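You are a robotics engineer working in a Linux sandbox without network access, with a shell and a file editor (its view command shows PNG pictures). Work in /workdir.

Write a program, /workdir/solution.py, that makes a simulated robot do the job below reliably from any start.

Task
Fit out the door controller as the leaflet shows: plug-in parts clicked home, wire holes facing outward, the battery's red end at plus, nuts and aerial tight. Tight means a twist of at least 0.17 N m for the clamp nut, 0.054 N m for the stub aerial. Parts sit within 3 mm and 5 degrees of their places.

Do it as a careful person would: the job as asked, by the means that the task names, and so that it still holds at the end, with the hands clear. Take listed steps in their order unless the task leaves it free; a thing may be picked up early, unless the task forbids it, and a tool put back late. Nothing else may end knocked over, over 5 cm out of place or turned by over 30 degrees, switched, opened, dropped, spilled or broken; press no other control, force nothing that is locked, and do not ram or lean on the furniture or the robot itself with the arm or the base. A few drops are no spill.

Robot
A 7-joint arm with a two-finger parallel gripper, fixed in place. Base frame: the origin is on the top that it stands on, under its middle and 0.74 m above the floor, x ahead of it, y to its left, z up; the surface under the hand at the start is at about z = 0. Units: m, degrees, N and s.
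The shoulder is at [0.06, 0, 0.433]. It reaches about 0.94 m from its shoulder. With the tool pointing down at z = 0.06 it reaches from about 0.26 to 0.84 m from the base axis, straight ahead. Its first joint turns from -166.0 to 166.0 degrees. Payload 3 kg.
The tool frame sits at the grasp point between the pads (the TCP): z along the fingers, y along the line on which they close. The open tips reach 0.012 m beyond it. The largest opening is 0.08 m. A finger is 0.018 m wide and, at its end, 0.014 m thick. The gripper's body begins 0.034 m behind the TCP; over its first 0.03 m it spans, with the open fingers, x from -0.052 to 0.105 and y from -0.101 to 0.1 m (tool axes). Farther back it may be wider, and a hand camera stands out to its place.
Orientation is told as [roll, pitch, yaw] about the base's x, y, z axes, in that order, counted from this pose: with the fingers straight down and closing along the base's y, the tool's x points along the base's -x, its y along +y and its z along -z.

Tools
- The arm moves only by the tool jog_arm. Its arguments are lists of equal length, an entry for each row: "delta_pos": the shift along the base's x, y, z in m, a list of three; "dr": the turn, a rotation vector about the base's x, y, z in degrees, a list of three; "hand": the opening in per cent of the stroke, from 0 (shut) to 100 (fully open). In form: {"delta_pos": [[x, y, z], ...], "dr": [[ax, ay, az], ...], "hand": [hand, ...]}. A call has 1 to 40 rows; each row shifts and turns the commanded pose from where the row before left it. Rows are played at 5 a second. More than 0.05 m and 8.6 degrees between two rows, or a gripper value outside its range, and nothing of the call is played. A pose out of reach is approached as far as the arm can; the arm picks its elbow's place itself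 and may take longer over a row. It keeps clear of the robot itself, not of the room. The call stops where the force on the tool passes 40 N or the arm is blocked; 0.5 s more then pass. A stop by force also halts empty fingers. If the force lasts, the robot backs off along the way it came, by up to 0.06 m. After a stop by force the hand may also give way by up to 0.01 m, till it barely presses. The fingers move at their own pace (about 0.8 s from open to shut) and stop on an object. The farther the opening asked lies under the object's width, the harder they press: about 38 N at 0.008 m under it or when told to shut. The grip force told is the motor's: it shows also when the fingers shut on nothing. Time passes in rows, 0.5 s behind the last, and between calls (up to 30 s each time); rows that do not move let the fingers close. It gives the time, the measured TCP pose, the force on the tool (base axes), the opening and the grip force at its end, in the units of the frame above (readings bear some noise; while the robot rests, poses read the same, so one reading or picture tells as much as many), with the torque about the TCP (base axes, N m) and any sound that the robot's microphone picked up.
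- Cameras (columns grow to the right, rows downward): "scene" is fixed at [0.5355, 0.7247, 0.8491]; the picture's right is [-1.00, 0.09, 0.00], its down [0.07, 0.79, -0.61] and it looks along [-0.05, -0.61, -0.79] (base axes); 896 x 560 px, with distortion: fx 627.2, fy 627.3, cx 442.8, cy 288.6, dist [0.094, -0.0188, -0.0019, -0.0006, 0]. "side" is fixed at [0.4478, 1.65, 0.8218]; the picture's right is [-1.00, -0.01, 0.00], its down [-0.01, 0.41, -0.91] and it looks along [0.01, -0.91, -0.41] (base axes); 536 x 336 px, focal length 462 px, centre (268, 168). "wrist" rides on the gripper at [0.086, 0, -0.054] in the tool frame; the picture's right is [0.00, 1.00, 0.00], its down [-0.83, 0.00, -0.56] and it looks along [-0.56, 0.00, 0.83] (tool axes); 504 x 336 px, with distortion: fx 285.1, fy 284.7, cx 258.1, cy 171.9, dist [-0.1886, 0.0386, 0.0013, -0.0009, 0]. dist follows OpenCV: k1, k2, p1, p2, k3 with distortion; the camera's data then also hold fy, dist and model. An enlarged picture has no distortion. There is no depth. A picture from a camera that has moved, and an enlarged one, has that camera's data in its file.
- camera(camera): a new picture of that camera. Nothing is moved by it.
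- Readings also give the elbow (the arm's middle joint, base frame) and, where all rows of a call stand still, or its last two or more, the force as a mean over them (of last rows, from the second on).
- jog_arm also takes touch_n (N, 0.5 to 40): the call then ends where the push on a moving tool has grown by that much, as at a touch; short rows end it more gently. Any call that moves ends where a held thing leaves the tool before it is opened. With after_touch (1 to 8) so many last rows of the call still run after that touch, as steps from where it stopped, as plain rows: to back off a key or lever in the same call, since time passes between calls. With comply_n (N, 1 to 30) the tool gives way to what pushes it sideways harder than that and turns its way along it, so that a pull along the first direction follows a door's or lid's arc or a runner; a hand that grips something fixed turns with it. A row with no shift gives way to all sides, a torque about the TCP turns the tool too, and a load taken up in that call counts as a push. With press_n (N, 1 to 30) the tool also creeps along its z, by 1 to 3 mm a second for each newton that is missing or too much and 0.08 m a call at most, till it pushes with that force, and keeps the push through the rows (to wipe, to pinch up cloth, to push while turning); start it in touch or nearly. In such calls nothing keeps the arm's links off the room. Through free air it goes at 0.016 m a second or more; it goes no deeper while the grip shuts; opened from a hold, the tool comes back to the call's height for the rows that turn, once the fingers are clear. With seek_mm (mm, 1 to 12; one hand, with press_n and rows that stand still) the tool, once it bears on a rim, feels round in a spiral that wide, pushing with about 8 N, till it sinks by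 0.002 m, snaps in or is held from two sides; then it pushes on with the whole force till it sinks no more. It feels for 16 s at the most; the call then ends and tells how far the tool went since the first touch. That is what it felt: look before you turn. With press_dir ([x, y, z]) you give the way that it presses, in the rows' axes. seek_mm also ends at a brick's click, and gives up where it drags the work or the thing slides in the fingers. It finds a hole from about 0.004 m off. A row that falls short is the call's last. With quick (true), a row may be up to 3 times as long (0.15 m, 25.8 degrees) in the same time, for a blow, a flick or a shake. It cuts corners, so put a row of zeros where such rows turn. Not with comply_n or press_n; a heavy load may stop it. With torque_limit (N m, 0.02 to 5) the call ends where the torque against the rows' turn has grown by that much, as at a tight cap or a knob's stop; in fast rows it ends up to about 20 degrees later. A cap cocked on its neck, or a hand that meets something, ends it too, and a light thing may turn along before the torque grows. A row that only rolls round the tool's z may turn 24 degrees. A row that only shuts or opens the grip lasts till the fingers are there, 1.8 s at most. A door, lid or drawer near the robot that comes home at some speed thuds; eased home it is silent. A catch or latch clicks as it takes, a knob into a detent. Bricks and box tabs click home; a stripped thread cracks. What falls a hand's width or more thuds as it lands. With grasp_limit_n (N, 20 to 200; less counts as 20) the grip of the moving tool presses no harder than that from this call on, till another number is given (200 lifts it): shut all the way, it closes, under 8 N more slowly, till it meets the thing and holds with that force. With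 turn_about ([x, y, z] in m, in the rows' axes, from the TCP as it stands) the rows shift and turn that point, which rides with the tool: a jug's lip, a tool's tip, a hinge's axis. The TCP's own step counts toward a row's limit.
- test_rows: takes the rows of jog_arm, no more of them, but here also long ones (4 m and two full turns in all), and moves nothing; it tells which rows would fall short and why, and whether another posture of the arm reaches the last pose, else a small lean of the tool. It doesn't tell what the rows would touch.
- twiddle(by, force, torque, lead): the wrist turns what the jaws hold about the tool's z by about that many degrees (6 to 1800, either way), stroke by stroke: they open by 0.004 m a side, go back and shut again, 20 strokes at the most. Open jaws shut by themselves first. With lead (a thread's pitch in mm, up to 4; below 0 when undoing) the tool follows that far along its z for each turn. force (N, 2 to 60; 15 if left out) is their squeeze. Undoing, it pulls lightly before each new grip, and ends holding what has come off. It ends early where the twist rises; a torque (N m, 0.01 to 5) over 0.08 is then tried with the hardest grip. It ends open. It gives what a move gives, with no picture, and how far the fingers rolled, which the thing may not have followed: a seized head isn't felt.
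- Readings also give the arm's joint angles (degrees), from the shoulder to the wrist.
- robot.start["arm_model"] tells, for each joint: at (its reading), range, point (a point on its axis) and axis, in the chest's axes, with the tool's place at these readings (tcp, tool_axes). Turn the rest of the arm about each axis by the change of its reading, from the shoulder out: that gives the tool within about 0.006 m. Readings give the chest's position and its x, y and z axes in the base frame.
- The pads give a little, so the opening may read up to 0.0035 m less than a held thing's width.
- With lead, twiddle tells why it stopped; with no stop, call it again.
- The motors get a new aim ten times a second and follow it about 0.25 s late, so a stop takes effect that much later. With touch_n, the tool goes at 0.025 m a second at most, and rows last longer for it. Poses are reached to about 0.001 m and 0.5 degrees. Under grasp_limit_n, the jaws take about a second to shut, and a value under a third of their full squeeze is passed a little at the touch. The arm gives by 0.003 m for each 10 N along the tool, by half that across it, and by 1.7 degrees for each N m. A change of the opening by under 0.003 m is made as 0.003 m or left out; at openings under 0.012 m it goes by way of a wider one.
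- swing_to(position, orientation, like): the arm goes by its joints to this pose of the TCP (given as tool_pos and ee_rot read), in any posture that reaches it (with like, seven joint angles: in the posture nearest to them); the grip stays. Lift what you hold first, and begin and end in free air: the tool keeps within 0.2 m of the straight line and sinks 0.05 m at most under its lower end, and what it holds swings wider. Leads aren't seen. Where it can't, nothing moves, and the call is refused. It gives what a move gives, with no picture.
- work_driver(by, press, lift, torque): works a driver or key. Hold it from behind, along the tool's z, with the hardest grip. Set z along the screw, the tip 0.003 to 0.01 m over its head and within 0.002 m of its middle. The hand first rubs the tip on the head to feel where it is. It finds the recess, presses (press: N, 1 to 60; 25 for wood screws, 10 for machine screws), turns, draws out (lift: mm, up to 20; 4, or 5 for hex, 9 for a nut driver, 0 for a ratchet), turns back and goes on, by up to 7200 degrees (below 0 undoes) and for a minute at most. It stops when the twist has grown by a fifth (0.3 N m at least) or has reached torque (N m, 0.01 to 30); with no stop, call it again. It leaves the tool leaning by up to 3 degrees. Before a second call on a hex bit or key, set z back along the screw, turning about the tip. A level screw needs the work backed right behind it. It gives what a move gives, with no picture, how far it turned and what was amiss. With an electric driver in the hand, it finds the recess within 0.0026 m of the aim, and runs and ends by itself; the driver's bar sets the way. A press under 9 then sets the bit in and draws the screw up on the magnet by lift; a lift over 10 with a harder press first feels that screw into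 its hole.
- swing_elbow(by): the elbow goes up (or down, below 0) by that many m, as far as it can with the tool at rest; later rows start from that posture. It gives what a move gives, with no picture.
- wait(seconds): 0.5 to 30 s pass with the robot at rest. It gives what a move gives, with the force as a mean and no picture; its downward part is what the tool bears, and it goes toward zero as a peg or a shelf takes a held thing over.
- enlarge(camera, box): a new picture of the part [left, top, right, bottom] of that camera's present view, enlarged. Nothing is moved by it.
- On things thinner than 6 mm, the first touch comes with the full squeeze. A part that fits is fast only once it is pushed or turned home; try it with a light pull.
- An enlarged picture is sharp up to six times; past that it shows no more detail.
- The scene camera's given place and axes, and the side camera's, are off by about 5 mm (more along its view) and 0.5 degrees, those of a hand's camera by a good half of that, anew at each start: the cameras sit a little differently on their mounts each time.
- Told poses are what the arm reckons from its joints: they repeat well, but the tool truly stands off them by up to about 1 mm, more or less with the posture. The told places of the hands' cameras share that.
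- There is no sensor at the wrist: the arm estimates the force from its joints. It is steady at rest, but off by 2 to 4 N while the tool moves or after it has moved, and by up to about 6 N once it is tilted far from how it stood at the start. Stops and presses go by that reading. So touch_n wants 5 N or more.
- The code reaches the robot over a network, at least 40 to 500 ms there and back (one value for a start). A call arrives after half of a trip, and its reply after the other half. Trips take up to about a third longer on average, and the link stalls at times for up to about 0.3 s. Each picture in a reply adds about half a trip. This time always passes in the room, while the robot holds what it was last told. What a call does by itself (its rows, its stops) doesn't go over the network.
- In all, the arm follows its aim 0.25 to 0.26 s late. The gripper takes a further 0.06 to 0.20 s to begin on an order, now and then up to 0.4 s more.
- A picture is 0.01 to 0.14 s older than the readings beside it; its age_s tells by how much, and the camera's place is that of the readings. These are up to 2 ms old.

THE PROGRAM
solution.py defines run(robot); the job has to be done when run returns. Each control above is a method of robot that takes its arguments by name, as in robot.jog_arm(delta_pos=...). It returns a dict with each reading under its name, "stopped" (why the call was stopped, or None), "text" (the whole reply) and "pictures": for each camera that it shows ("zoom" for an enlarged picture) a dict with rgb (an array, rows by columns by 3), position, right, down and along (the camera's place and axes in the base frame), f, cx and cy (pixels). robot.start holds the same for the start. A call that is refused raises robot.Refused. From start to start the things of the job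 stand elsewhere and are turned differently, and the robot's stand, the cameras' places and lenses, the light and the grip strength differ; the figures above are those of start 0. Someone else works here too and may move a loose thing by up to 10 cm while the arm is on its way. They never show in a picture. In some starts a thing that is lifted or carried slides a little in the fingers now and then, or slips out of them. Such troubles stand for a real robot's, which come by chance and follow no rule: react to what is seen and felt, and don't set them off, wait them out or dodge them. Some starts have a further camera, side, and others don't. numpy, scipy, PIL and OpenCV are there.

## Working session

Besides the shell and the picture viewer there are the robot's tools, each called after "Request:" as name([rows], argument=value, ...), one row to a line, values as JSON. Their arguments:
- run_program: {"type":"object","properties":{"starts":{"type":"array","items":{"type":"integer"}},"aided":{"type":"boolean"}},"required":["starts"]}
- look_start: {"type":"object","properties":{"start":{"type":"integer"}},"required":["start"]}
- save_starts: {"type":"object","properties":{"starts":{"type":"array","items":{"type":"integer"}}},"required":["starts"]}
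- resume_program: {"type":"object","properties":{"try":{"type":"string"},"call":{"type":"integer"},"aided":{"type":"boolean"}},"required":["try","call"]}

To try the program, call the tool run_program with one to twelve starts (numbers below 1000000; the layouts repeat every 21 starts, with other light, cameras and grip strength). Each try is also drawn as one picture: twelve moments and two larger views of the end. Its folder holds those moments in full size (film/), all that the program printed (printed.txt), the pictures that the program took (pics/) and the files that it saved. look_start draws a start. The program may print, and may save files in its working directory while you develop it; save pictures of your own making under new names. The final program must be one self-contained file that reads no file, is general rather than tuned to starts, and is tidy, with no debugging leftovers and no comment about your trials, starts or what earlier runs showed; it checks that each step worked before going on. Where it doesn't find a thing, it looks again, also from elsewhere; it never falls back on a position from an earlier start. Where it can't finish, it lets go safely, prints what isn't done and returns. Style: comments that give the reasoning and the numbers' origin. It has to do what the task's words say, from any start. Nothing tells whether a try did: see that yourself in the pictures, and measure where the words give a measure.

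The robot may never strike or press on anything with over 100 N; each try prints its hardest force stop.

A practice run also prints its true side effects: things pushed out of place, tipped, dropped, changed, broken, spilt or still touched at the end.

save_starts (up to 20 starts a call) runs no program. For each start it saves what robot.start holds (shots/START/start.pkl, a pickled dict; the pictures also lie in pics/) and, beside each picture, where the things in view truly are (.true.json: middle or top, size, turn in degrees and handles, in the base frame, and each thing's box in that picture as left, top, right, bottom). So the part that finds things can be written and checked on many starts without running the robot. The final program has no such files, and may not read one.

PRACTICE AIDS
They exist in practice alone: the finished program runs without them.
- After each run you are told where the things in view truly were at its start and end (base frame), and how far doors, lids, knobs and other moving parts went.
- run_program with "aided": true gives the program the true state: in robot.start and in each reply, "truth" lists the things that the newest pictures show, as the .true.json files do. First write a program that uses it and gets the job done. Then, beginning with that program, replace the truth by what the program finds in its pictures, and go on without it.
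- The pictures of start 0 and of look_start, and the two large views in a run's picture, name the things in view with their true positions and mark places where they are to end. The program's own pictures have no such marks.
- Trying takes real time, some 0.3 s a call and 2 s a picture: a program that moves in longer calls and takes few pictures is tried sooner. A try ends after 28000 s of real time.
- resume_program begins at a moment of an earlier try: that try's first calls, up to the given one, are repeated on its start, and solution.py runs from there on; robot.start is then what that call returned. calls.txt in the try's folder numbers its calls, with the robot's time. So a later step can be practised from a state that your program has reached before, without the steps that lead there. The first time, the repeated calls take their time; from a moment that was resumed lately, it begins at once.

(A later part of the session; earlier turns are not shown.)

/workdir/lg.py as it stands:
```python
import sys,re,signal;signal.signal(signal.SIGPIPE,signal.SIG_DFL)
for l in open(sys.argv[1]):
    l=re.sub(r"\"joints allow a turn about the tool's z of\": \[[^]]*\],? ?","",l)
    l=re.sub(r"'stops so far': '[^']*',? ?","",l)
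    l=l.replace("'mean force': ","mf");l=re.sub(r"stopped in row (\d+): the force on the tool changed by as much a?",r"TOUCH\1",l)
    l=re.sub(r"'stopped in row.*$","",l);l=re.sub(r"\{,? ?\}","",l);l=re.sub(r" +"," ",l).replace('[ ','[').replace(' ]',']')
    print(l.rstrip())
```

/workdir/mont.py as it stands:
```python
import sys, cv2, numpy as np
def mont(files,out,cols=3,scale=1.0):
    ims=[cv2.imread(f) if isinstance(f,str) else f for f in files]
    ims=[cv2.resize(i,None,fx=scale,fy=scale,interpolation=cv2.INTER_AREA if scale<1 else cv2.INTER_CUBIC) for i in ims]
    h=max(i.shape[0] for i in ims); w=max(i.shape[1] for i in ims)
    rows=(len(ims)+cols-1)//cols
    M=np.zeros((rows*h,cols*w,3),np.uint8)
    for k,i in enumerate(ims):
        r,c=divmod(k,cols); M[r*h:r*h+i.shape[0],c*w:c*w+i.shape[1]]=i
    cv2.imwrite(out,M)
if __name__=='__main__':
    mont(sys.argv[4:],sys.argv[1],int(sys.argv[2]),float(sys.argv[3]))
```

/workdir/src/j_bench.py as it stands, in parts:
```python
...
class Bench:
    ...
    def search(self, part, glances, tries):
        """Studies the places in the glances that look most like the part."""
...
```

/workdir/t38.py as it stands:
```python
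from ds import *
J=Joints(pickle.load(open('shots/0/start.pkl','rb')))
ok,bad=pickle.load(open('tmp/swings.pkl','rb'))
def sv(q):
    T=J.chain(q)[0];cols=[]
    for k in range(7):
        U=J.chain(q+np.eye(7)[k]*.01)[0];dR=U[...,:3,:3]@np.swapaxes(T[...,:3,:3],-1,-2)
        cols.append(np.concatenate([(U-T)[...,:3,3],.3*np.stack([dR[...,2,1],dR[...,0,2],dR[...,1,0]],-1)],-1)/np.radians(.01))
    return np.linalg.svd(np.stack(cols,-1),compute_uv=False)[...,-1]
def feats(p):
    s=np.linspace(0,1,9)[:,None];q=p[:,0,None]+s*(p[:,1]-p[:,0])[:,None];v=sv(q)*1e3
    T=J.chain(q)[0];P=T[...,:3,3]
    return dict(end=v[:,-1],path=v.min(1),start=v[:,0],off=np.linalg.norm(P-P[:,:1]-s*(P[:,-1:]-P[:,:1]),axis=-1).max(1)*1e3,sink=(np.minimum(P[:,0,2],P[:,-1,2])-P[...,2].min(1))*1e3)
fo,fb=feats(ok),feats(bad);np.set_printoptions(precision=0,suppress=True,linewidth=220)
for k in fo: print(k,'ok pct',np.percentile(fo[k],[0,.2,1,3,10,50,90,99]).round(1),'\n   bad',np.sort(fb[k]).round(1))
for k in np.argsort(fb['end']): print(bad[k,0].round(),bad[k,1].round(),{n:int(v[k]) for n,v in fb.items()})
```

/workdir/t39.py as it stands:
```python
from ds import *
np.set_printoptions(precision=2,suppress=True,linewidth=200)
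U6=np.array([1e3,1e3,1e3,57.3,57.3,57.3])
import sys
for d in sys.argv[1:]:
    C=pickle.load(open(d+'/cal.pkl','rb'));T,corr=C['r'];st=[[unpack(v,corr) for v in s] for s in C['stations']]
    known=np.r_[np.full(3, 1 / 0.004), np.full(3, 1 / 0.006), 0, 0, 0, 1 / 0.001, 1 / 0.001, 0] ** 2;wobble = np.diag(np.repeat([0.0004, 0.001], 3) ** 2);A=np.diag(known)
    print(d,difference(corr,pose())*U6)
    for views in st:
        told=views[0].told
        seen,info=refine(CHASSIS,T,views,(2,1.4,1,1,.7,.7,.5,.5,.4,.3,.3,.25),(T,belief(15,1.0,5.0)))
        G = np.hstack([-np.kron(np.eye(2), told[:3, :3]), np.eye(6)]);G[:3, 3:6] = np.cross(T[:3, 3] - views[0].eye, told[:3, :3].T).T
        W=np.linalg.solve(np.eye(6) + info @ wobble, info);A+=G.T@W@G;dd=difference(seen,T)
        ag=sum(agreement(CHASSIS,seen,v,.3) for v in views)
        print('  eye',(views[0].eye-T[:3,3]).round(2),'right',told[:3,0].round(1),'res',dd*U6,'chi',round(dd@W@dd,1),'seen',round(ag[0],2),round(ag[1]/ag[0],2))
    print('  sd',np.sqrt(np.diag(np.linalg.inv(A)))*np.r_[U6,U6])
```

```bash
cd /workdir; grep -h REFUSED runs/016*/out.txt | cut -c1-420 | head -30; OMP_NUM_THREADS=1 python3 t38.py
```

```text
220 333   REFUSED swing_to it found no way there; nothing moved from [101.8, 11.2, -68.3, 137.9, 96.9, 42.4, 54.7] {'position': [0.4479180351559189, 0.0742442121342446, 0.07918860358686444], 'orientation': [0.3831470624204303, -39.84999795050227, -45.11378432038091], 'like': [93.18283564592242, 67.3492873893095, -39.86933727428215, 137.30892248378746, 115.13156177758191, 0.3897962254235266, -1.0]}
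364 536   REFUSED swing_to it found no way there; nothing moved from [52.7, 9.4, -9.0, 138.4, 82.8, -0.8, -3.0] {'position': [0.42282000753466303, 0.12146300833979908, 0.0885009422595172], 'orientation': [0.06592764313739594, -39.937848488856474, -44.81729745955096], 'like': [82.75376037780292, 55.241403026510454, -27.418275040614457, 135.03167186372244, 113.27770772807526, -16.749733367022387, -4.0]}
619 891   REFUSED swing_to it found no way there; nothing moved from [-51.8, 11.5, 10.8, 169.2, -104.5, 2.0, -72.0] {'position': [0.3029905252243775, -0.04426055896188218, 0.15782311419595066], 'orientation': [-1.9318079074102554, -0.10433485294173397, 134.59097138584522], 'like': [0.7127941455591388, 14.370884291995669, -22.358174039775175, 154.3614732386849, -147.7887997633994, -13.636494457869645, -7.0]}
741 1136   REFUSED swing_to it found no way there; nothing moved from [33.9, 12.1, -26.6, 161.7, 66.8, 3.6, 76.9] {'position': [0.37854027659972483, -0.015191675219323561, 0.15786290135476608], 'orientation': [5.9812268621632345, 2.2993643130282337, -135.8314579231593], 'like': [-14.400311346567458, 18.367346906489338, 24.896939946776428, 147.4305884029158, 132.41776179675813, -15.24115345655552, 11.0]}
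749 1143   REFUSED swing_to it found no way there; nothing moved from [35.6, 10.4, -20.3, 165.4, 66.4, -0.6, 85.2] {'position': [0.3583039867639093, 0.019297390270049335, 0.14857528873868697], 'orientation': [0.22519216984665255, -0.21588338591114406, -135.33443070812422], 'like': [-14.046644570079561, 22.431453772366282, 25.77418837474066, 143.54286130729915, 147.949359225324, -18.823059260593986, -4.0]}
714 1295   REFUSED swing_to it found no way there; nothing moved from [24.4, 23.4, 19.4, 163.0, 46.7, -9.9, 43.1] {'position': [0.3081131855604175, 0.11551463503182356, 0.10006014869371782], 'orientation': [1.427545317888947, 1.1158084309020275, -86.81507901993989], 'like': [49.68551438215166, 23.443089383187257, -6.737847908843476, 156.01496602243867, 113.3861794988152, 2.834005545958049, 17.0]}
722 1304   REFUSED swing_to it found no way there; nothing moved from [-3.1, 27.7, 37.9, 167.4, 54.4, -20.0, 64.9] {'position': [0.2963307199272854, 0.05535440896340603, 0.13236574370754262], 'orientation': [0.8025063191277596, 1.2291529025961967, -126.66736535068954], 'like': [24.300175642848732, 14.127414252676287, 8.486185006640719, 163.71378815842647, 110.13553104288572, -2.5321831502326364, 49.0]}
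333 489   REFUSED swing_to it found no way there; nothing moved from [-156.6, 32.0, 17.0, 155.5, -59.8, -5.1, -61.2] {'position': [-0.0181336423371756, -0.26184732971671604, 0.11893081025063237], 'orientation': [-4.899344727390999, -11.600099965948516, 18.854978694915765], 'like': [-103.11178107793658, 28.800567473285682, -25.69941138957879, 151.28679616112794, -111.5690703370791, -24.457206781013586, -33.0]}
340 496   REFUSED swing_to it found no way there; nothing moved from [-164.3, 21.5, 32.4, 168.4, -48.0, 2.0, -102.9] {'position': [0.05256588754827751, -0.22119227255167978, 0.11893081025063246], 'orientation': [-4.1539091053558375, -10.75921937216068, 57.99391271440541], 'like': [-87.23459158940872, 26.31443876233064, -26.474393583182305, 156.43631495978238, -118.92624279969438, -19.859991189422896, -51.0]}
376 545   REFUSED swing_to it found no way there; nothing moved from [-93.8, 13.0, 5.3, 167.5, 76.0, 8.4, -65.6] {'position': [0.10309540523841385, -0.19062828295974393, 0.14227421933050297], 'orientation': [3.6211689052678673, 5.325071393764833, -72.47801544904031], 'like': [-120.86651423894145, 21.71121825392083, 55.341197257274054, 163.52865894279998, 122.45442796615148, -16.156729479993885, -117.0]}
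441 637   REFUSED swing_to it found no way there; nothing moved from [-137.5, 12.4, 35.3, 161.2, -21.6, 40.6, -177.7] {'position': [0.1902339639004661, -0.13619858260077053, 0.13031405036956237], 'orientation': [0.321983843053329, -30.19182503166776, 135.01923562188023], 'like': [-118.79698757098662, 19.67909390395219, 58.5217975573143, 168.66166114054698, -38.73031905763069, 38.91513912360321, -154.0]}
1372 2089   REFUSED swing_to it found no way there; nothing moved from [-97.4, 26.0, 31.6, 156.8, 53.8, -13.3, 20.2] {'position': [0.19526026166989807, -0.30647262030994166, 0.14904474095740708], 'orientation': [8.359619344628719, 3.2369880243426303, -170.58032721249833], 'like': [-61.052535421568, 14.591553438798746, 10.52585391373525, 156.3194383992492, 96.43093693566735, -3.981543580688742, 23.0]}
559 827   REFUSED swing_to it found no way there; nothing moved from [113.2, 43.5, -41.4, 134.9, 62.3, 30.1, 109.9] {'position': [0.27702600937764493, 0.39161217175787166, 0.39991182442334383], 'orientation': [1.2722218725854067e-14, 1.2722218725854067e-14, -48.90580133709044], 'like': [60.99419866290957, -15.0, 0.0, 140.0, 0.0, 55.0, 109.9]}
985 1424   REFUSED swing_to it found no way there; nothing moved from [4.3, 13.0, -10.6, 163.8, 96.4, 1.6, 55.0] {'position': [0.33594619951228094, -0.006599391426635022, 0.13861503338066786], 'orientation': [0.3280760722894332, -0.1348123621508934, -179.72556098842682], 'like': [-15.380861166456796, 21.485497950714667, 23.44352168898845, 147.9874060351522, 144.40393328705312, -15.044673174457849, 41.0]}
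1225 2246   REFUSED swing_to it found no way there; nothing moved from [-80.3, 12.7, 40.7, 162.3, -44.3, 13.8, -134.1] {'position': [0.33769201881816424, -0.06660848624696344, 0.15156460017865192], 'orientation': [-0.18551412894320887, -0.15632076153194352, 179.58105260458566], 'like': [-81.68310916375421, 12.033612941707478, 50.04648778991927, 168.1743194015556, -65.14841633989805, 10.061177727538762, -147.0]}
744 1164   REFUSED swing_to it found no way there; nothing moved from [61.0, 17.4, -8.4, 169.9, 53.1, 10.0, -36.7] {'position': [0.2314442835602415, 0.07272531764694616, 0.08255775457009004], 'orientation': [0.40881709953630974, 15.050591747540105, 0.4401638740340292], 'like': [50.910714465179865, 23.517721240126292, -10.115626225012402, 167.03671329329262, 85.57328387415345, 14.141291802073605, -46.0]}
1202 2306   REFUSED swing_to it found no way there; nothing moved from [-69.3, 10.9, 30.6, 163.1, -44.5, 11.2, -132.8] {'position': [0.33685928820883937, -0.06548751464531932, 0.15233843302459563], 'orientation': [0.7586254496150534, -0.007387843339580183, 179.39639473687245], 'like': [-74.09643764907801, 9.681807220617147, 43.90893496645156, 168.8896733851258, -63.28024046044067, 8.243855887340608, -147.0]}
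740 1220   REFUSED swing_to it found no way there; nothing moved from [-4.5, 29.5, -4.9, 151.3, 111.6, 2.5, 45.7] {'position': [0.3355740130751035, -0.09851734207039972, 0.08130514163720523], 'orientation': [0.2535608406571559, -0.12425774375416922, -109.47776663858895], 'like': [-36.19821860758543, 30.07487725115306, 27.149822412566618, 161.9827525587595, 55.269094819364554, -16.34692177283974, 43.0]}
end ok pct [  6.  12.  18.  26.  42.  98. 144. 160.] 
   bad [ 12.  13.  13.  16.  16.  17.  17.  18.  18.  19.  20.  20.  22.  23.  23.  23.  24.  24.  24.  27.  28.  30.  31.  32.  35.  37.  39.  40.  40.  41.  42.  42.  42.  43.  44.  45.  46.  47.  47.  49.  49.  51.  51.
  54.  56.  59.  59.  75.  76.  78.  84. 100. 157.]
path ok pct [  1.   3.   9.  17.  31.  83. 136. 154.] 
   bad [  1.   2.   3.   4.   4.   4.   5.   6.   6.   6.   7.   7.   8.   8.   8.   8.   9.   9.   9.   9.  10.  10.  10.  10.  10.  10.  11.  11.  11.  12.  12.  13.  13.  14.  14.  15.  15.  16.  16.  16.  17.  17.  22.
  24.  24.  25.  27.  31.  38.  44.  47.  54. 101.]
start ok pct [  6.  10.  16.  26.  41.  98. 144. 160.] 
   bad [ 14.  16.  23.  23.  23.  25.  25.  26.  30.  31.  32.  33.  33.  33.  34.  34.  34.  34.  35.  36.  36.  36.  36.  37.  37.  37.  38.  38.  38.  38.  40.  41.  41.  42.  44.  45.  46.  47.  49.  50.  50.  50.  53.
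  56.  57.  71.  72.  74.  84.  90. 101. 111. 112.]
off ok pct [  0.   0.   0.   0.   1.   8.  50. 114.] 
   bad [ 4.  4.  4.  5. 10. 11. 13. 13. 14. 16. 17. 17. 18. 18. 18. 19. 19. 20. 21. 21. 21. 22. 22. 22. 23. 24. 24. 25. 26. 26. 27. 29. 29. 30. 30. 30. 31. 31. 33. 35. 42. 43. 46. 51. 54. 54. 55. 58. 70. 72. 72. 76. 94.]
sink ok pct [ 0.  0.  0.  0.  0.  0.  4. 17.] 
   bad [ 0.  0.  0.  0.  0.  0.  0.  0.  0.  0.  0.  0.  0.  0.  0.  0.  0.  0.  0.  0.  0.  0.  0.  1.  1.  1.  1.  1.  2.  2.  2.  3.  3.  3.  3.  3.  3.  4.  4.  5.  5.  5.  5.  6.  6.  8.  8.  9. 10. 12. 14. 20. 41.]
[ -44.   25.  -25.  168.  -43.  -15. -116.] [-104.    4.   31.  174.  -43.    3. -121.] {'end': 11, 'path': 11, 'start': 49, 'off': 25, 'sink': 0}
[ -24.   30.  -31.  159.  -58.  -15. -134.] [ -35.   15.  -16.  163.  -94.   -3. -147.] {'end': 12, 'path': 8, 'start': 36, 'off': 12, 'sink': 0}
[-97.  26.  32. 157.  54. -13.  20.] [-61.  15.  11. 156.  96.  -4.  23.] {'end': 13, 'path': 8, 'start': 37, 'off': 12, 'sink': 0}
[ 91.  27. -35. 159. -60. -19. -28.] [  56.   21.  -15.  151. -112.  -10.  -31.] {'end': 15, 'path': 6, 'start': 36, 'off': 17, 'sink': 0}
[ -3.  28.  38. 167.  54. -20.  65.] [ 24.  14.   8. 164. 110.  -3.  49.] {'end': 16, 'path': 1, 'start': 45, 'off': 29, 'sink': 0}
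[ 90.  23. -40. 162. -62. -20.  27.] [  54.   21.  -16.  150. -114.  -10.   41.] {'end': 17, 'path': 8, 'start': 33, 'off': 16, 'sink': 3}
[ 93.  25. -42. 162. -61. -22.  36.] [  50.   21.  -12.  150. -115.   -9.   47.] {'end': 17, 'path': 8, 'start': 38, 'off': 21, 'sink': 5}
[ 90.  24. -40. 161. -63. -20.  10.] [  53.   21.  -15.  150. -115.  -10.   19.] {'end': 17, 'path': 8, 'start': 33, 'off': 17, 'sink': 3}
[ 92.  25. -42. 162. -61. -22.  17.] [  49.   21.  -12.  150. -116.   -9.   23.] {'end': 17, 'path': 9, 'start': 38, 'off': 21, 'sink': 5}
[ 88.  26. -29. 157. -60. -16.   2.] [  47.   21.   -1.  150. -114.   -5.   15.] {'end': 18, 'path': 2, 'start': 30, 'off': 18, 'sink': 0}
[ 35.  25.  42. 160.  68. -22.  97.] [ 57.  21.  14. 150. 117. -10.  81.] {'end': 19, 'path': 12, 'start': 32, 'off': 18, 'sink': 4}
[-21.  27. -27. 164. -44. -13.  10.] [-44.  13.  -5. 166. -86.   1.  29.] {'end': 19, 'path': 15, 'start': 50, 'off': 17, 'sink': 0}
[ 32.  26.  42. 162.  65. -24.  90.] [ 57.  21.  12. 149. 120. -10.  65.] {'end': 21, 'path': 13, 'start': 37, 'off': 23, 'sink': 4}
[-54.  35. -31. 150. -71. -17. -40.] [ -87.   34.   -7.  138. -111.   -8.  -57.] {'end': 22, 'path': 2, 'start': 24, 'off': 14, 'sink': 4}
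[   4.   45.  -35.  134. -100.  -33.  119.] [ -8.  33. -16. 146. -69. -15.  99.] {'end': 22, 'path': 21, 'start': 52, 'off': 10, 'sink': 0}
[ -27.   28.  -32.  144. -126.  -18.  -48.] [-41.  17.   1. 157. -78.   1. -97.] {'end': 23, 'path': 9, 'start': 45, 'off': 21, 'sink': 3}
[ -66.   10.   41.  168.  -46.    9. -134.] [ -56.   10.   45.  169.  -66.    8. -141.] {'end': 23, 'path': 23, 'start': 25, 'off': 4, 'sink': 0}
[ -66.   24.   16.  145. -122.   -3. -118.] [ -31.   21.  -24.  159.  -61.  -14. -131.] {'end': 23, 'path': 4, 'start': 29, 'off': 22, 'sink': 7}
[ -69.   11.   31.  163.  -44.   11. -133.] [ -74.   10.   44.  169.  -63.    8. -147.] {'end': 23, 'path': 23, 'start': 36, 'off': 4, 'sink': 0}
[ -80.   13.   41.  162.  -44.   14. -134.] [ -82.   12.   50.  168.  -65.   10. -147.] {'end': 27, 'path': 27, 'start': 39, 'off': 3, 'sink': 0}
[ -5.  37. -35. 152. -61. -27.  10.] [ -45.   32.   -4.  140. -117.   -8.   15.] {'end': 27, 'path': 11, 'start': 47, 'off': 29, 'sink': 8}
[ -86.   26.   31.  149. -117.    5.  -30.] [-39.  18. -16. 162. -45. -10. -37.] {'end': 30, 'path': 17, 'start': 41, 'off': 31, 'sink': 11}
[ -62.   26.   19.  147. -122.    0.  -94.] [ -15.   20.  -33.  165.  -55.  -15. -113.] {'end': 30, 'path': 5, 'start': 35, 'off': 31, 'sink': 6}
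[ 24.  23.  19. 163.  47. -10.  43.] [ 50.  23.  -7. 156. 113.   3.  17.] {'end': 32, 'path': 15, 'start': 38, 'off': 22, 'sink': 2}
[ 34.  12. -27. 162.  67.   4.  77.] [-14.  18.  25. 147. 132. -15.  11.] {'end': 34, 'path': 10, 'start': 24, 'off': 26, 'sink': 3}
[ -52.   12.   11.  169. -104.    2.  -72.] [   1.   14.  -22.  154. -148.  -14.   -7.] {'end': 37, 'path': 16, 'start': 22, 'off': 11, 'sink': 0}
[-94.  13.   5. 168.  76.   8. -66.] [-121.   22.   55.  164.  122.  -16. -117.] {'end': 38, 'path': 10, 'start': 34, 'off': 17, 'sink': 1}
[-164.   22.   32.  168.  -48.    2. -103.] [ -87.   26.  -26.  156. -119.  -20.  -51.] {'end': 39, 'path': 4, 'start': 33, 'off': 32, 'sink': 10}
[ -4.  30.  -5. 151. 112.   2.  46.] [-36.  30.  27. 162.  55. -16.  43.] {'end': 40, 'path': 9, 'start': 33, 'off': 26, 'sink': 2}
[  -4.   34.  -37.  138. -122.  -24.   47.] [-58.  31.  19. 150. -68.   6.  31.] {'end': 40, 'path': 6, 'start': 56, 'off': 25, 'sink': 7}
[ 53.   9.  -9. 138.  83.  -1.  -3.] [ 83.  55. -27. 135. 113. -17.  -4.] {'end': 42, 'path': 9, 'start': 22, 'off': 54, 'sink': 0}
[-157.   32.   17.  156.  -60.   -5.  -61.] [-103.   29.  -26.  151. -112.  -24.  -33.] {'end': 42, 'path': 9, 'start': 33, 'off': 16, 'sink': 0}
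[ 90.  14.  -8. 137.  74.  23.  -1.] [117.  58. -22. 129. 104. -26.  -1.] {'end': 42, 'path': 9, 'start': 74, 'off': 53, 'sink': 4}
[ -30.   33.   -1.  136. -126.  -10. -123.] [  -1.   30.  -38.  158.  -64.  -27. -141.] {'end': 42, 'path': 17, 'start': 36, 'off': 29, 'sink': 0}
[ -76.   32.   28.  144. -120.    2.  -82.] [-18.  24. -31. 161. -53. -23. -81.] {'end': 44, 'path': 3, 'start': 41, 'off': 51, 'sink': 14}
[ 61.  17.  -8. 170.  53.  10. -37.] [ 51.  24. -10. 167.  86.  14. -46.] {'end': 44, 'path': 38, 'start': 38, 'off': 4, 'sink': 0}
[-94.   3.  10. 135. 106.  -5.  62.] [-80.  16.  12. 137.  39.   5. -27.] {'end': 45, 'path': 14, 'start': 14, 'off': 30, 'sink': 0}
[102.  11. -68. 138.  97.  42.  55.] [ 93.  67. -40. 137. 115.   0.  -1.] {'end': 47, 'path': 47, 'start': 83, 'off': 54, 'sink': 0}
[ -26.   33.  -10.  134. -118.  -16. -123.] [  -9.   33.  -34.  153.  -65.  -30. -121.] {'end': 47, 'path': 24, 'start': 33, 'off': 22, 'sink': 0}
[-54.  18. -14. 148. -52.   8.  -4.] [ -27.   28.  -31.  143. -130.  -17.  -43.] {'end': 48, 'path': 10, 'start': 48, 'off': 45, 'sink': 0}
[  4.  13. -11. 164.  96.   2.  55.] [-15.  21.  23. 148. 144. -15.  41.] {'end': 49, 'path': 16, 'start': 23, 'off': 21, 'sink': 3}
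[  36.   35.  -49.  109. -163.  -33.   23.] [ -30.   34.   11.  141.  -62.    7. -109.] {'end': 50, 'path': 12, 'start': 112, 'off': 58, 'sink': 0}
[ -24.   42.   14.  123.   54.    2. -144.] [ -26.   42.   20.  124.  126.  -18. -109.] {'end': 51, 'path': 9, 'start': 55, 'off': 29, 'sink': 0}
[-138.   12.   35.  161.  -22.   41. -178.] [-119.   20.   59.  169.  -39.   39. -154.] {'end': 54, 'path': 54, 'start': 90, 'off': 20, 'sink': 0}
[  20.   47.  -37.  122. -122.  -31.  -32.] [ -38.   35.   18.  141.  -67.   11. -106.] {'end': 55, 'path': 6, 'start': 71, 'off': 35, 'sink': 19}
[ 36.  10. -20. 165.  66.  -1.  85.] [-14.  22.  26. 144. 148. -19.  -4.] {'end': 59, 'path': 6, 'start': 16, 'off': 43, 'sink': 2}
[  -1.   26.  -34.  144. -120.  -16.  -46.] [ -42.   33.   22.  143.  -64.   13. -109.] {'end': 59, 'path': 15, 'start': 35, 'off': 23, 'sink': 4}
[ -21.   30.  -38.  145. -117.  -20.  -57.] [ -18.    8.    8.  141.  -46.   23. -109.] {'end': 75, 'path': 8, 'start': 41, 'off': 70, 'sink': 0}
[  -1.   41.  -34.  135. -110.  -28.   88.] [-69.  38.  36. 147. -49.  14.  61.] {'end': 75, 'path': 3, 'start': 50, 'off': 42, 'sink': 41}
[ -26.   28.  -33.  144. -124.  -18.  -80.] [ -20.    8.   10.  140.  -50.   24. -106.] {'end': 77, 'path': 13, 'start': 43, 'off': 72, 'sink': 0}
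[ -35.   -2.   -7.  136.  -86.   21. -154.] [ -18.   44.  -21.  118. -148.  -20. -154.] {'end': 83, 'path': 30, 'start': 70, 'off': 71, 'sink': 0}
[-99.  65.  41. 156. -49.  28.  76.] [-153.   42.   60.  156. -145.   -8.   47.] {'end': 100, 'path': 43, 'start': 111, 'off': 94, 'sink': 0}
[113.  44. -41. 135.  62.  30. 110.] [ 61. -15.   0. 140.   0.  55. 110.] {'end': 157, 'path': 101, 'start': 101, 'off': 76, 'sink': 0}
```

```bash
cd /workdir; OMP_NUM_THREADS=1 python3 t39.py runs/016_start28 runs/016_start24; cat t40.py;  OMP_NUM_THREADS=1 python3 t40.py
```

```text
runs/016_start28 [0.97 1.45 1.12 0.25 0.3  0.19]
  eye [0.13 0.08 0.22] right [ 0.9  0.  -0.5] res [ 0.01 -0.05  0.17 -0.04 -0.08  0.02] chi 2.4 seen 11.17 0.56
  eye [ 0.13 -0.06  0.22] right [ 0.3 -0.8 -0.5] res [-0.01 -0.2   0.01  0.05 -0.16  0.02] chi 7.9 seen 11.0 0.55
  eye [0.02 0.14 0.22] right [ 0.5  0.7 -0.5] res [ 0.    0.54  0.2   0.12 -0.11 -0.03] chi 9.7 seen 10.72 0.63
  eye [-0.05 -0.1   0.22] right [-0.9  0.4 -0. ] res [-0.43 -0.26 -0.81  0.07 -0.17 -0.05] chi 15.7 seen 12.92 0.5
  eye [-0.11  0.01  0.22] right [0. 1. 0.] res [ 0.64 -0.18 -0.12  0.06 -0.05  0.01] chi 4.7 seen 11.61 0.55
  eye [0.13 0.08 0.22] right [ 0.9 -0.  -0.5] res [-0.14  0.01  0.13 -0.02 -0.04  0.01] chi 0.7 seen 11.19 0.56
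  eye [ 0.13 -0.05  0.22] right [ 0.3 -0.8 -0.5] res [-0.12  0.12  0.26  0.07 -0.13  0.  ] chi 7.1 seen 11.01 0.55
  sd [0.4  0.44 0.75 0.05 0.05 0.1  0.18 0.22 0.87 0.02 0.03 0.12]
runs/016_start24 [-0.1  -1.72  1.15  0.02 -0.2   0.06]
  eye [0.05 0.13 0.22] right [ 0.8  0.4 -0.5] res [ 0.14  0.11 -0.01  0.25  0.04  0.02] chi 17.2 seen 11.38 0.46
  eye [-0.13  0.08  0.22] right [-0.3  0.8 -0.4] res [-0.18  0.19  0.32  0.11  0.15 -0.06] chi 12.1 seen 11.58 0.47
  eye [0.12 0.02 0.22] right [ 0.7 -0.5 -0.5] res [ 0.1  -0.03  0.14  0.22  0.14  0.01] chi 18.3 seen 10.87 0.43
  eye [ 0.07 -0.13  0.19] right [-0.7 -0.7 -0.3] res [ 0.03  0.53 -0.15  0.48  0.38  0.03] chi 108.4 seen 13.61 0.39
  eye [-0.13 -0.05  0.22] right [-0.6  0.8 -0. ] res [-0.22 -0.06  0.31  0.12  0.21  0.  ] chi 17.0 seen 11.37 0.5
  eye [-0.01  0.15  0.22] right [ 1. -0. -0.] res [-0.12 -0.14 -0.37  0.16  0.1   0.02] chi 11.0 seen 11.37 0.49
  eye [-0.16  0.1   0.19] right [ 0.2  0.9 -0.3] res [ 0.28 -0.22 -0.32  0.15 -0.02 -0.01] chi 7.5 seen 12.21 0.48
  sd [0.31 0.36 0.5  0.03 0.05 0.07 0.16 0.17 0.6  0.02 0.02 0.09]
from ds import *
np.set_printoptions(precision=2,suppress=True,linewidth=200)
for d in sorted(glob.glob('runs/016_start*'))+sorted(glob.glob('runs/014_start*')):
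    A=[];b=[]
    for f in sorted(glob.glob(d+'/d*_as_seen.pkl')):
        D=pickle.load(open(f,'rb'))
        if len(D['views'])!=2: continue
        told=D['views'][0]['told'];tool=told@inv(CAMERA);p=apply(tool,[0,0,.025])
        if np.linalg.norm(apply(inv(D['T']),p)[:2])>.15: continue
        A.append(np.hstack([np.eye(3),tool[:3,:3]]));b.append((apply(D['R']@inv(D['T']),p)-p)*1e3)
    A=np.vstack(A);b=np.concatenate(b);x=np.linalg.solve(A.T@A+.1*np.eye(6),A.T@b)
    print(d[5:],len(b)//3,'rms',np.sqrt((b.reshape(-1,3)**2).mean(0)),'world',x[:3],'tool',x[3:],'rest',np.sqrt(((b-A@x).reshape(-1,3)**2).mean(0)))
016_start21 11 rms [0.47 0.26 0.36] world [-0.09  0.19  0.46] tool [0.01 0.32 0.33] rest [0.3  0.27 0.3 ]
016_start24 15 rms [0.55 0.5  0.64] world [ 0.39 -0.05  0.16] tool [-0.41  0.22  0.53] rest [0.39 0.28 0.52]
016_start25 16 rms [0.32 0.4  0.57] world [ 0.13  0.06 -0.39] tool [-0.16 -0.05 -0.13] rest [0.32 0.35 0.48]
016_start27 15 rms [0.27 0.4  0.44] world [ 0.1  -0.25 -0.2 ] tool [-0.16  0.08 -0.03] rest [0.26 0.2  0.4 ]
016_start28 17 rms [1.21 1.51 0.88] world [-0.06 -0.59  0.59] tool [-0.17  1.14  0.66] rest [0.83 0.79 0.79]
016_start30 17 rms [0.5  0.65 0.4 ] world [ 0.22 -0.05  0.48] tool [-0.06  0.47  0.65] rest [0.46 0.37 0.37]
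016_start31 14 rms [0.37 0.35 0.69] world [ 0.44 -0.25 -0.04] tool [-0.12 -0.03  0.47] rest [0.23 0.25 0.48]
016_start35 15 rms [0.3  0.7  0.59] world [ 0.14 -0.31  0.21] tool [-0.25 -0.12  0.47] rest [0.27 0.56 0.52]
016_start41 15 rms [0.34 0.25 0.55] world [-0.03 -0.16  0.05] tool [-0.18 -0.13  0.16] rest [0.33 0.18 0.51]Traceback (most recent call last):
  File "/workdir/t40.py", line 11, in <module>
    A=np.vstack(A);b=np.concatenate(b);x=np.linalg.solve(A.T@A+.1*np.eye(6),A.T@b)
    return _nx.concatenate(arrs, 0, dtype=dtype, casting=casting)
           ~~~~~~~~~~~~~~~^^^^^^^^^^^^^^^^^^^^^^^^^^^^^^^^^^^^^^^
ValueError: need at least one array to concatenate
```

```bash
cd /workdir; python3 lg.py runs/016_start28/out.txt | grep -v " fit d" | awk '/FITTED battery clamp/{f=1} f' | cut -c1-210 | head -120
```

```text
893 1290 FITTED battery clamp cpu 231 real 3100
893 1290 PLAN clamp nut up [-0.01 0. 1.] width 23.2 31 at [0. 0. 16.2] lean 0 (0, 'SEAT') 7.4
897 1306 look_again d233 [1.3 1.7 0.2 -0.1 -0.5 0.6]
897 1306 shares 0.89
899 1310 jog {'touch_n': 7} [0. 0. -49.1] z 15.1 F [-2.6, 0.8, -0.8] o 31.2
900 1310 look_again d234 [-0.2 -0.1 0.3 -0.1 -0.3 0.2]
900 1310 shares 0.84
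903 1314 jog {'touch_n': 15} [0. 0. 52.9] z 68.4 F [-2.4, 2.6, -3.1] o 22.5
903 1314 low_route 4 0.0
908 1320 CHECK True [0.88 0.89]
910 1323 jog {'touch_n': 8} [0. 0. -16.1] z 107.6 F [-2.0, 0.1, -0.3] o 22.5
911 1323 CHECK True [0.89 0.91]
913 1323 as_seen d239 [-0.9 -2.5 -0.3 -0.2 -0.4 -0.1]
913 1323 LINEUP shift [-1.3 -2.5 0.1]
914 1324 jog {'touch_n': 10} [-1.5 -2.4 0.] z 107.6 F [-1.8, 1.1, -2.9] o 22.5
915 1327 jog {'touch_n': 6} [0. 0. -20.7] z 97.1 F [-1.7, 2.8, -1.3] o 22.5 TOUCH9
915 1327 PUSH 6 left 7.5 clicked True
916 1328 jog {'touch_n': 15} [0. 0. 5.5] z 102.3 F [-2.6, 0.6, -3.4] o 22.5
917 1328 CHECK True [0.75 0.86]
918 1329 jog {'touch_n': 10} [1.3 -0.8 0.] z 102.5 F [-1.6, 1.2, -1.3] o 22.5
919 1330 jog {'touch_n': 6} [0. 0. -15.8] z 98.1 F [-1.6, 1.6, -1.1] o 22.5 TOUCH4
919 1330 PUSH 6 left 8.5 clicked True
920 1331 jog {'touch_n': 15} [0. 0. 4.5] z 102.7 F [-1.3, 0.9, -2.3] o 22.5
921 1331 CHECK True [0.69 0.87] moved [-0.4 0.1 -0. -0. -3.3 -0.]
921 1331 TROUBLE in enter the part has slid too far between the pads
921 1331 TROUBLE in seat the part has slid too far between the pads
922 1333 jog {'touch_n': 15} [0. 0. 20.8] z 123.6 F [-1.6, 0.9, -4.8] o 22.5
922 1333 low_route 3 0.0
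927 1340 jog {'touch_n': 6} [0. 0. -36.6] z 31.4 F [-1.7, 0.6, -1.5] o 22.5
928 1343 jog {'touch_n': 5} [0. 0. -16.] z 23.0 F [-2.4, 1.4, -0.8] o 22.5 TOUCH8
929 1344 jog {'touch_n': 5} [0. 0. -7.4] z 23.0 F [-1.8, 1.2, -0.8] o 22.5 TOUCH3
932 1348 jog {'touch_n': 15} [0. 0. 25.8] z 49.6 F [-1.9, 1.4, -2.0] o 31.5
933 1350 jog {'touch_n': 15} [0. 0. 14.7] z 64.0 F [-2.8, 1.2, -2.7] o 31.5
937 1353 interpret d242 clamp nut 2 score 280 lead 29 [0.53 0.73] [467.8 -26.7 15.8] up [0. -0. 1.] 1.2
939 1357 interpret d243 clamp nut 3 score 406 lead 95 [0.51 0.71] [467.7 -25.7 15.8] up [-0. -0. 1.] 1.7
939 1357 RECOVERED from the part has slid too far between the pads
939 1357 PLAN clamp nut up [-0. -0. 1.] width 23.2 31 at [0. 0. 16.2] lean 0 (0, 'SEAT') 7.3
942 1369 look_again d244 [1.9 1.4 -0.1 -0.1 -0.1 -0.8]
942 1369 shares 0.87
944 1372 jog {'touch_n': 7} [0. 0. -39.7] z 23.6 F [0.2, 0.7, 0.1] o 31.5
945 1372 look_again d245 [0.2 -0.2 -0.3 0.1 -0. -0.6]
945 1372 shares 0.88
948 1377 jog {'touch_n': 15} [0. 0. 44.4] z 68.0 F [-1.1, 0.9, -2.9] o 21.9
948 1377 low_route 3 0.0
952 1381 CHECK True [0.86 0.86]
954 1383 jog {'touch_n': 8} [0. 0. -15.8] z 108.1 F [-0.2, 2.1, -2.2] o 21.9
955 1383 CHECK True [0.85 0.85]
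957 1383 as_seen d250 [1. -1.4 -0.9 0.1 -0.6 0.]
957 1383 LINEUP shift [0.5 -1.4 -0.4]
958 1385 jog {'touch_n': 10} [0.3 -1.5 0.] z 107.9 F [-0.3, 2.7, -2.2] o 21.9
959 1387 jog {'touch_n': 6} [0. 0. -21.2] z 97.7 F [-1.0, 1.6, -0.1] o 21.9 TOUCH8
959 1387 PUSH 6 left 8.2 clicked True
960 1388 jog {'touch_n': 15} [0. 0. 4.8] z 103.0 F [-2.2, 1.3, -2.5] o 21.9
961 1388 CHECK True [0.86 0.87]
962 1389 jog {'touch_n': 10} [1.5 0. 0.] z 102.6 F [-1.8, 0.9, -2.3] o 21.9
963 1391 jog {'touch_n': 6} [0. 0. -15.8] z 95.3 F [-3.0, 2.3, -8.6] o 21.9 TOUCH5
963 1391 PUSH 6 left 5.8 clicked True
963 1391 ENTERED at [1.5 0. 0.] off [0.5 0.6 5.8]
964 1418 twi {'by': 720, 'force': 20, 'torque': 0.0799, 'lead': 1.0} [0.] z 96.7 F [-1.5, 0.8, -1.3] o 0.3 the grip shut on nothing {'fingers rolled': 130.0, 'strokes': 2}
965 1420 jog {'touch_n': 10} [2.3 1.8 -1.8] z 95.6 F [-0.7, 0.3, -1.5] o 34.2
966 1422 twi {'by': 720, 'force': 20, 'torque': 0.0799, 'lead': 1.0} [0.] z 96.2 F [-2.0, 2.0, -3.5] o 0.0 the force on the tool passed its limit at 40 N (the readings {'fingers rolled': 0.0, 'strokes': 0}
967 1422 jog {'touch_n': 10} [0.6 0.3 -1.3] z 95.1 F [-2.1, 1.4, -2.8] o 33.9
967 1422 SCREWED 1
969 1425 jog {'touch_n': 15} [0. 0. 24.3] z 119.7 F [-2.5, 1.5, -1.0] o 33.9
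974 1431 interpret d252 clamp nut 2 score -314 lead 999 [0.24 -0.99] [196.8 -202.7 91.3] up [0.11 -0.04 0.99] 0.6
985 1442 interpret d253 clamp nut 2 score 33 lead 110 [0.74 0.14] [320.6 -408.2 36.5] up [-0.6 0.8 -0.01] 1.1
988 1446 interpret d254 clamp nut 3 score -11 lead 93 [0.48 -0.32] [320.1 -408.6 39.5] up [-0.68 0.73 -0.04] 1.3
994 1456 interpret d255 clamp nut 2 score -82 lead 61 [0.38 -0.57] [295.2 -421.2 35.9] up [-0.34 0.94 0.06] 1.0
999 1463 interpret d256 clamp nut 2 score 13 lead 24 [0.74 -0.3] [205.2 -195.4 28.8] up [0.1 0.96 0.26] 1.1
1048 1499 survey 9 4
1055 1514 interpret d257 clamp nut 2 score 251 lead 37 [0.19 0.95] [100. -573.5 6.7] up [0.43 0.09 0.9] 1.0
1059 1519 interpret d258 clamp nut 2 score 264 lead 19 [0.12 0.97] [149.1 -570.9 7.8] up [-0. -0. 1.] 0.9
1063 1524 interpret d259 clamp nut 2 score 254 lead 58 [0.1 0.97] [101.4 -656.6 10.4] up [0.09 -0.25 0.97] 0.8
1068 1530 interpret d260 clamp nut 2 score 254 lead 1 [0.13 0.98] [175. -669.4 2.1] up [0.13 0.76 0.64] 0.9
1073 1535 interpret d261 clamp nut 2 score 210 lead 7 [0.1 0.96] [189.6 -687.1 12.2] up [0.57 0.32 0.76] 1.1
1077 1540 interpret d262 clamp nut 2 score 225 lead 18 [0.13 0.97] [96. -580.2 9.1] up [-0.42 -0.67 0.61] 0.6
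1126 1575 survey 9 4
1132 1593 interpret d263 clamp nut 2 score -217 lead 88 [0.2 -1.] [814.6 86. 16.] up [0.14 0.95 0.27] 1.0
1138 1604 interpret d264 clamp nut 2 score 248 lead 18 [0.09 0.98] [179.8 -694. 8.3] up [-0.35 -0.25 0.9] 1.0
1142 1609 interpret d265 clamp nut 2 score 240 lead 15 [0.13 0.9] [74.4 -691.9 9.8] up [0.25 -0.03 0.97] 0.9
1147 1618 interpret d266 clamp nut 2 score 11 lead 80 [0.4 0.04] [356.8 -367.8 34.2] up [-0.28 0.96 -0.04] 1.0
1152 1626 interpret d267 clamp nut 2 score 254 lead 34 [0.16 0.96] [153.9 -573.5 0.7] up [0.23 -0.06 0.97] 0.8
1156 1630 interpret d268 clamp nut 2 score 261 lead 45 [0.2 0.93] [96.5 -576.2 7.8] up [-0. 0. 1.] 1.0
1156 1630 find_again clamp nut False
1156 1630 LEFT clamp nut cpu 298 real 3927
1156 1630 PLAN clamp nut up [0.01 0.04 1.] width 23.2 31 at [0. 0. 17.8] lean -2 (0, 'SEAT') 6.1
1160 1643 look_again d269 [0.6 1.3 0.1 -0.3 0.3 0.2]
1160 1643 shares 0.87
1162 1647 jog {'touch_n': 7} [0. 0. -40.7] z 25.1 F [-0.9, 0.7, -1.5] o 31.2
1163 1647 look_again d270 [-0.2 -0.2 0.3 -0.5 0.2 0.1]
1163 1647 shares 0.83
1166 1651 jog {'touch_n': 15} [0. 0. 45.1] z 69.6 F [0.1, 2.2, -4.2] o 21.9
1166 1651 low_route 4 0.0
1171 1657 CHECK True [0.86 0.86]
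1173 1660 jog {'touch_n': 8} [0. 0. -16.] z 109.2 F [-0.5, 1.8, -0.8] o 21.9
1174 1660 CHECK True [0.85 0.87]
1176 1660 as_seen d275 [-2. -2. -0.5 0.1 0.2 0.]
1176 1660 LINEUP shift [-1.8 -2.1 -0.7]
1177 1662 jog {'touch_n': 10} [-1.7 -2.1 0.] z 109.1 F [-0.4, 0.9, -1.6] o 21.9
1178 1665 jog {'touch_n': 6} [0. 0. -21.5] z 96.9 F [1.1, 1.1, -1.0] o 21.9 TOUCH10
1178 1665 PUSH 6 left 6.0 clicked True
1178 1665 ENTERED at [0. 0. 0.] off [-0.6 0.3 6.1]
1179 1713 twi {'by': 720, 'force': 20, 'torque': 0.0799, 'lead': 1.0} [0.] z 96.0 F [-1.8, 1.8, -2.7] o 35.1 {'fingers rolled': 720.0, 'strokes': 5}
1180 1714 jog {'touch_n': 10} [-0.9 -0.2 -1.1] z 95.0 F [-0.9, 1.8, -3.0] o 35.1
1181 1769 twi {'by': 720, 'force': 20, 'torque': 0.0799, 'lead': 1.0} [0.] z 93.7 F [-1.2, 2.0, -2.0] o 35.1 {'fingers rolled': 720.0, 'strokes': 5}
1182 1770 jog {'touch_n': 10} [-1.4 0.8 -0.8] z 93.5 F [-1.7, 2.0, -2.2] o 35.1
1183 1838 twi {'by': 720, 'force': 20, 'torque': 0.0799, 'lead': 1.0} [0.] z 92.9 F [0.8, 2.1, -3.3] o 35.1 {'fingers rolled': 577.0, 'strokes': 8}
1184 1838 jog {'touch_n': 10} [-0.8 -0.4 -1.6] z 90.8 F [0.0, 0.8, -2.2] o 35.1
1185 1880 twi {'by': 720, 'force': 20, 'torque': 0.0799, 'lead': 1.0} [0.] z 90.2 F [0.3, 0.7, -1.8] o 34.5 the twist at the wrist rose to the torque asked for {'fingers rolled': 294.0, 'strokes': 6}
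1186 1880 jog {'touch_n': 10} [-1.1 -0.1 0.7] z 91.2 F [0.3, 2.3, -2.6] o 34.5
1186 1880 SCREWED 2
1188 1883 jog {'touch_n': 15} [0. 0. 28.3] z 119.2 F [-0.3, -0.2, -3.2] o 34.5
1194 1891 interpret d276 clamp nut 2 score 311 lead 999 [0.76 0.7] [149.1 -254.7 82.2] up [0.01 -0. 1.] 0.4
1194 1891 find_again clamp nut True
1194 1891 off_seat 0.2 1.0 0.4
1194 1891 LEFT clamp nut cpu 308 real 4754
1199 1896 interpret d277 clamp nut 2 score -272 lead 999 [0.29 -0.94] [202.8 -201.2 74.7] up [0.57 -0.42 0.7] 0.5
1211 1909 interpret d278 clamp nut 2 score -98 lead 9 [0.37 -0.55] [354.1 -359.1 32.5] up [-0.7 0.71 -0.05] 0.8
1217 1919 interpret d279 clamp nut 2 score 0 lead 0 [0.3 0.] [362.7 -360.3 15.3] up [-0.84 0.47 -0.26] 0.9
1221 1925 interpret d280 clamp nut 2 score -29 lead 18 [0.65 -0.36] [204.3 -195. 27.8] up [-0.08 0.96 0.26] 1.0
```

```bash
cd /workdir; cat > t41.py <<'E'
import re,glob,numpy as np
rows=[]
for f in sorted(glob.glob('runs/01[4-6]_start*/out.txt')):
    for l in open(f):
        m=re.search(r'interpret (d\d+) (.*?) (\d) score (-?\d+) lead (-?\d+) \[\s*(\S+)\s+(\S+?)\s*\] (\[.*?\]) up (\[.*?\])',l)
        if m:
            d,k,n,s,ld,e,p,c,u=m.groups();e=float(e);p=float(p)
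            pale=k in('grey plug','radio module','battery','battery clamp','stub aerial','speech card')
            if e>0.45 and p<(-0.15 if pale else .25): print(f[5:-8],d,k,n,s,ld,e,p,c,u)
E
python3 t41.py
```

```text
014_start1 d012 red fuse 2 125 134 0.76 -0.18 [297.3 178.3  11. ] [ 0.  1. -0.]
014_start1 d099 radio module 2 3 86 0.56 -0.19 [ 419.3 -196.4    9.4] [ 0.25 -0.15  0.96]
014_start15 d003 purple fuse 2 189 82 0.76 0.17 [ 776.7 -234.6   11. ] [ 0.  1. -0.]
014_start17 d639 clamp nut 3 246 123 0.59 0.16 [ 315.4 -216.2   22.8] [-0.04 -0.37 -0.93]
014_start17 d640 clamp nut 4 209 52 0.61 0.11 [ 315.4 -214.4   18.3] [0.08 0.37 0.93]
014_start17 d654 clamp nut 2 108 9 0.51 0.09 [470.1 -43.3   7.8] [ 0.  0. -1.]
014_start17 d664 clamp nut 2 142 57 0.54 0.16 [470.3 -44.4   7.8] [ 0. -0. -1.]
014_start17 d665 clamp nut 3 261 37 0.57 0.24 [470.5 -44.4   7.8] [-0.  0. -1.]
014_start17 d669 clamp nut 2 145 37 0.66 0.03 [471.  -42.3   7.8] [ 0. -0. -1.]
014_start17 d677 clamp nut 2 162 43 0.54 0.22 [470.3 -44.2   7.8] [ 0. -0. -1.]
014_start17 d679 clamp nut 4 318 39 0.53 0.24 [470.4 -44.    7.8] [-0.  0. -1.]
014_start17 d755 clamp nut 2 151 23 0.56 0.17 [470.  -44.9   7.8] [-0. -0. -1.]
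014_start17 d757 clamp nut 4 309 40 0.53 0.22 [470.1 -44.7   7.8] [ 0.  0. -1.]
015_start12 d022 radio module 2 86 192 0.72 -0.2 [488.1 -43.3  17.4] [-0.  0.  1.]
016_start21 d171 battery 4 -1146 289 0.64 -0.31 [ 321.9 -104.7   29.5] [-1. -0. -0.]
016_start21 d194 battery 2 -1090 33 0.61 -0.47 [ 322.1 -104.5   29.5] [ 1.  0. -0.]
016_start21 d195 battery 2 -1248 54 0.64 -0.51 [ 322.1 -104.8   29.5] [-1.  0. -0.]
016_start21 d197 battery 2 -1104 127 0.64 -0.48 [ 321.9 -104.6   29.5] [-1.  0. -0.]
016_start21 d202 battery 2 -980 361 0.62 -0.45 [ 322.2 -104.6   29.5] [-1.  0. -0.]
016_start21 d206 battery 2 -1209 379 0.67 -0.51 [ 322.2 -104.7   29.5] [-1. -0. -0.]
016_start21 d208 battery 2 -1352 26 0.63 -0.55 [ 322.2 -104.8   29.5] [-1.  0. -0.]
016_start28 d253 clamp nut 2 33 110 0.74 0.14 [ 320.6 -408.2   36.5] [-0.6   0.8  -0.01]
016_start28 d254 clamp nut 3 -11 93 0.48 -0.32 [ 320.1 -408.6   39.5] [-0.68  0.73 -0.04]
016_start28 d256 clamp nut 2 13 24 0.74 -0.3 [ 205.2 -195.4   28.8] [0.1  0.96 0.26]
016_start28 d280 clamp nut 2 -29 18 0.65 -0.36 [ 204.3 -195.    27.8] [-0.08  0.96  0.26]
016_start30 d080 radio module 2 24 35 0.49 -0.16 [191.2 -58.7  19.4] [-0.01  0.99  0.15]
016_start31 d014 clamp nut 2 14 109 0.54 -0.05 [ 492.4 -129.9   33.5] [0.23 0.4  0.89]
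```

```bash
cd /workdir; python3 -c "
from mont import mont
import glob
L=[glob.glob(f'runs/{r}/{d}_*.jpg')[0] for r,d in (('016_start28','d253'),('016_start28','d256'),('016_start28','d280'),('016_start31','d014'),('016_start21','d194'),('014_start1','d012'),('014_start1','d099'),('016_start30','d080'),('014_start17','d669'),('015_start12','d022'))]
mont(L,'v/m1.png',2)"
```

```text
(no output)
```

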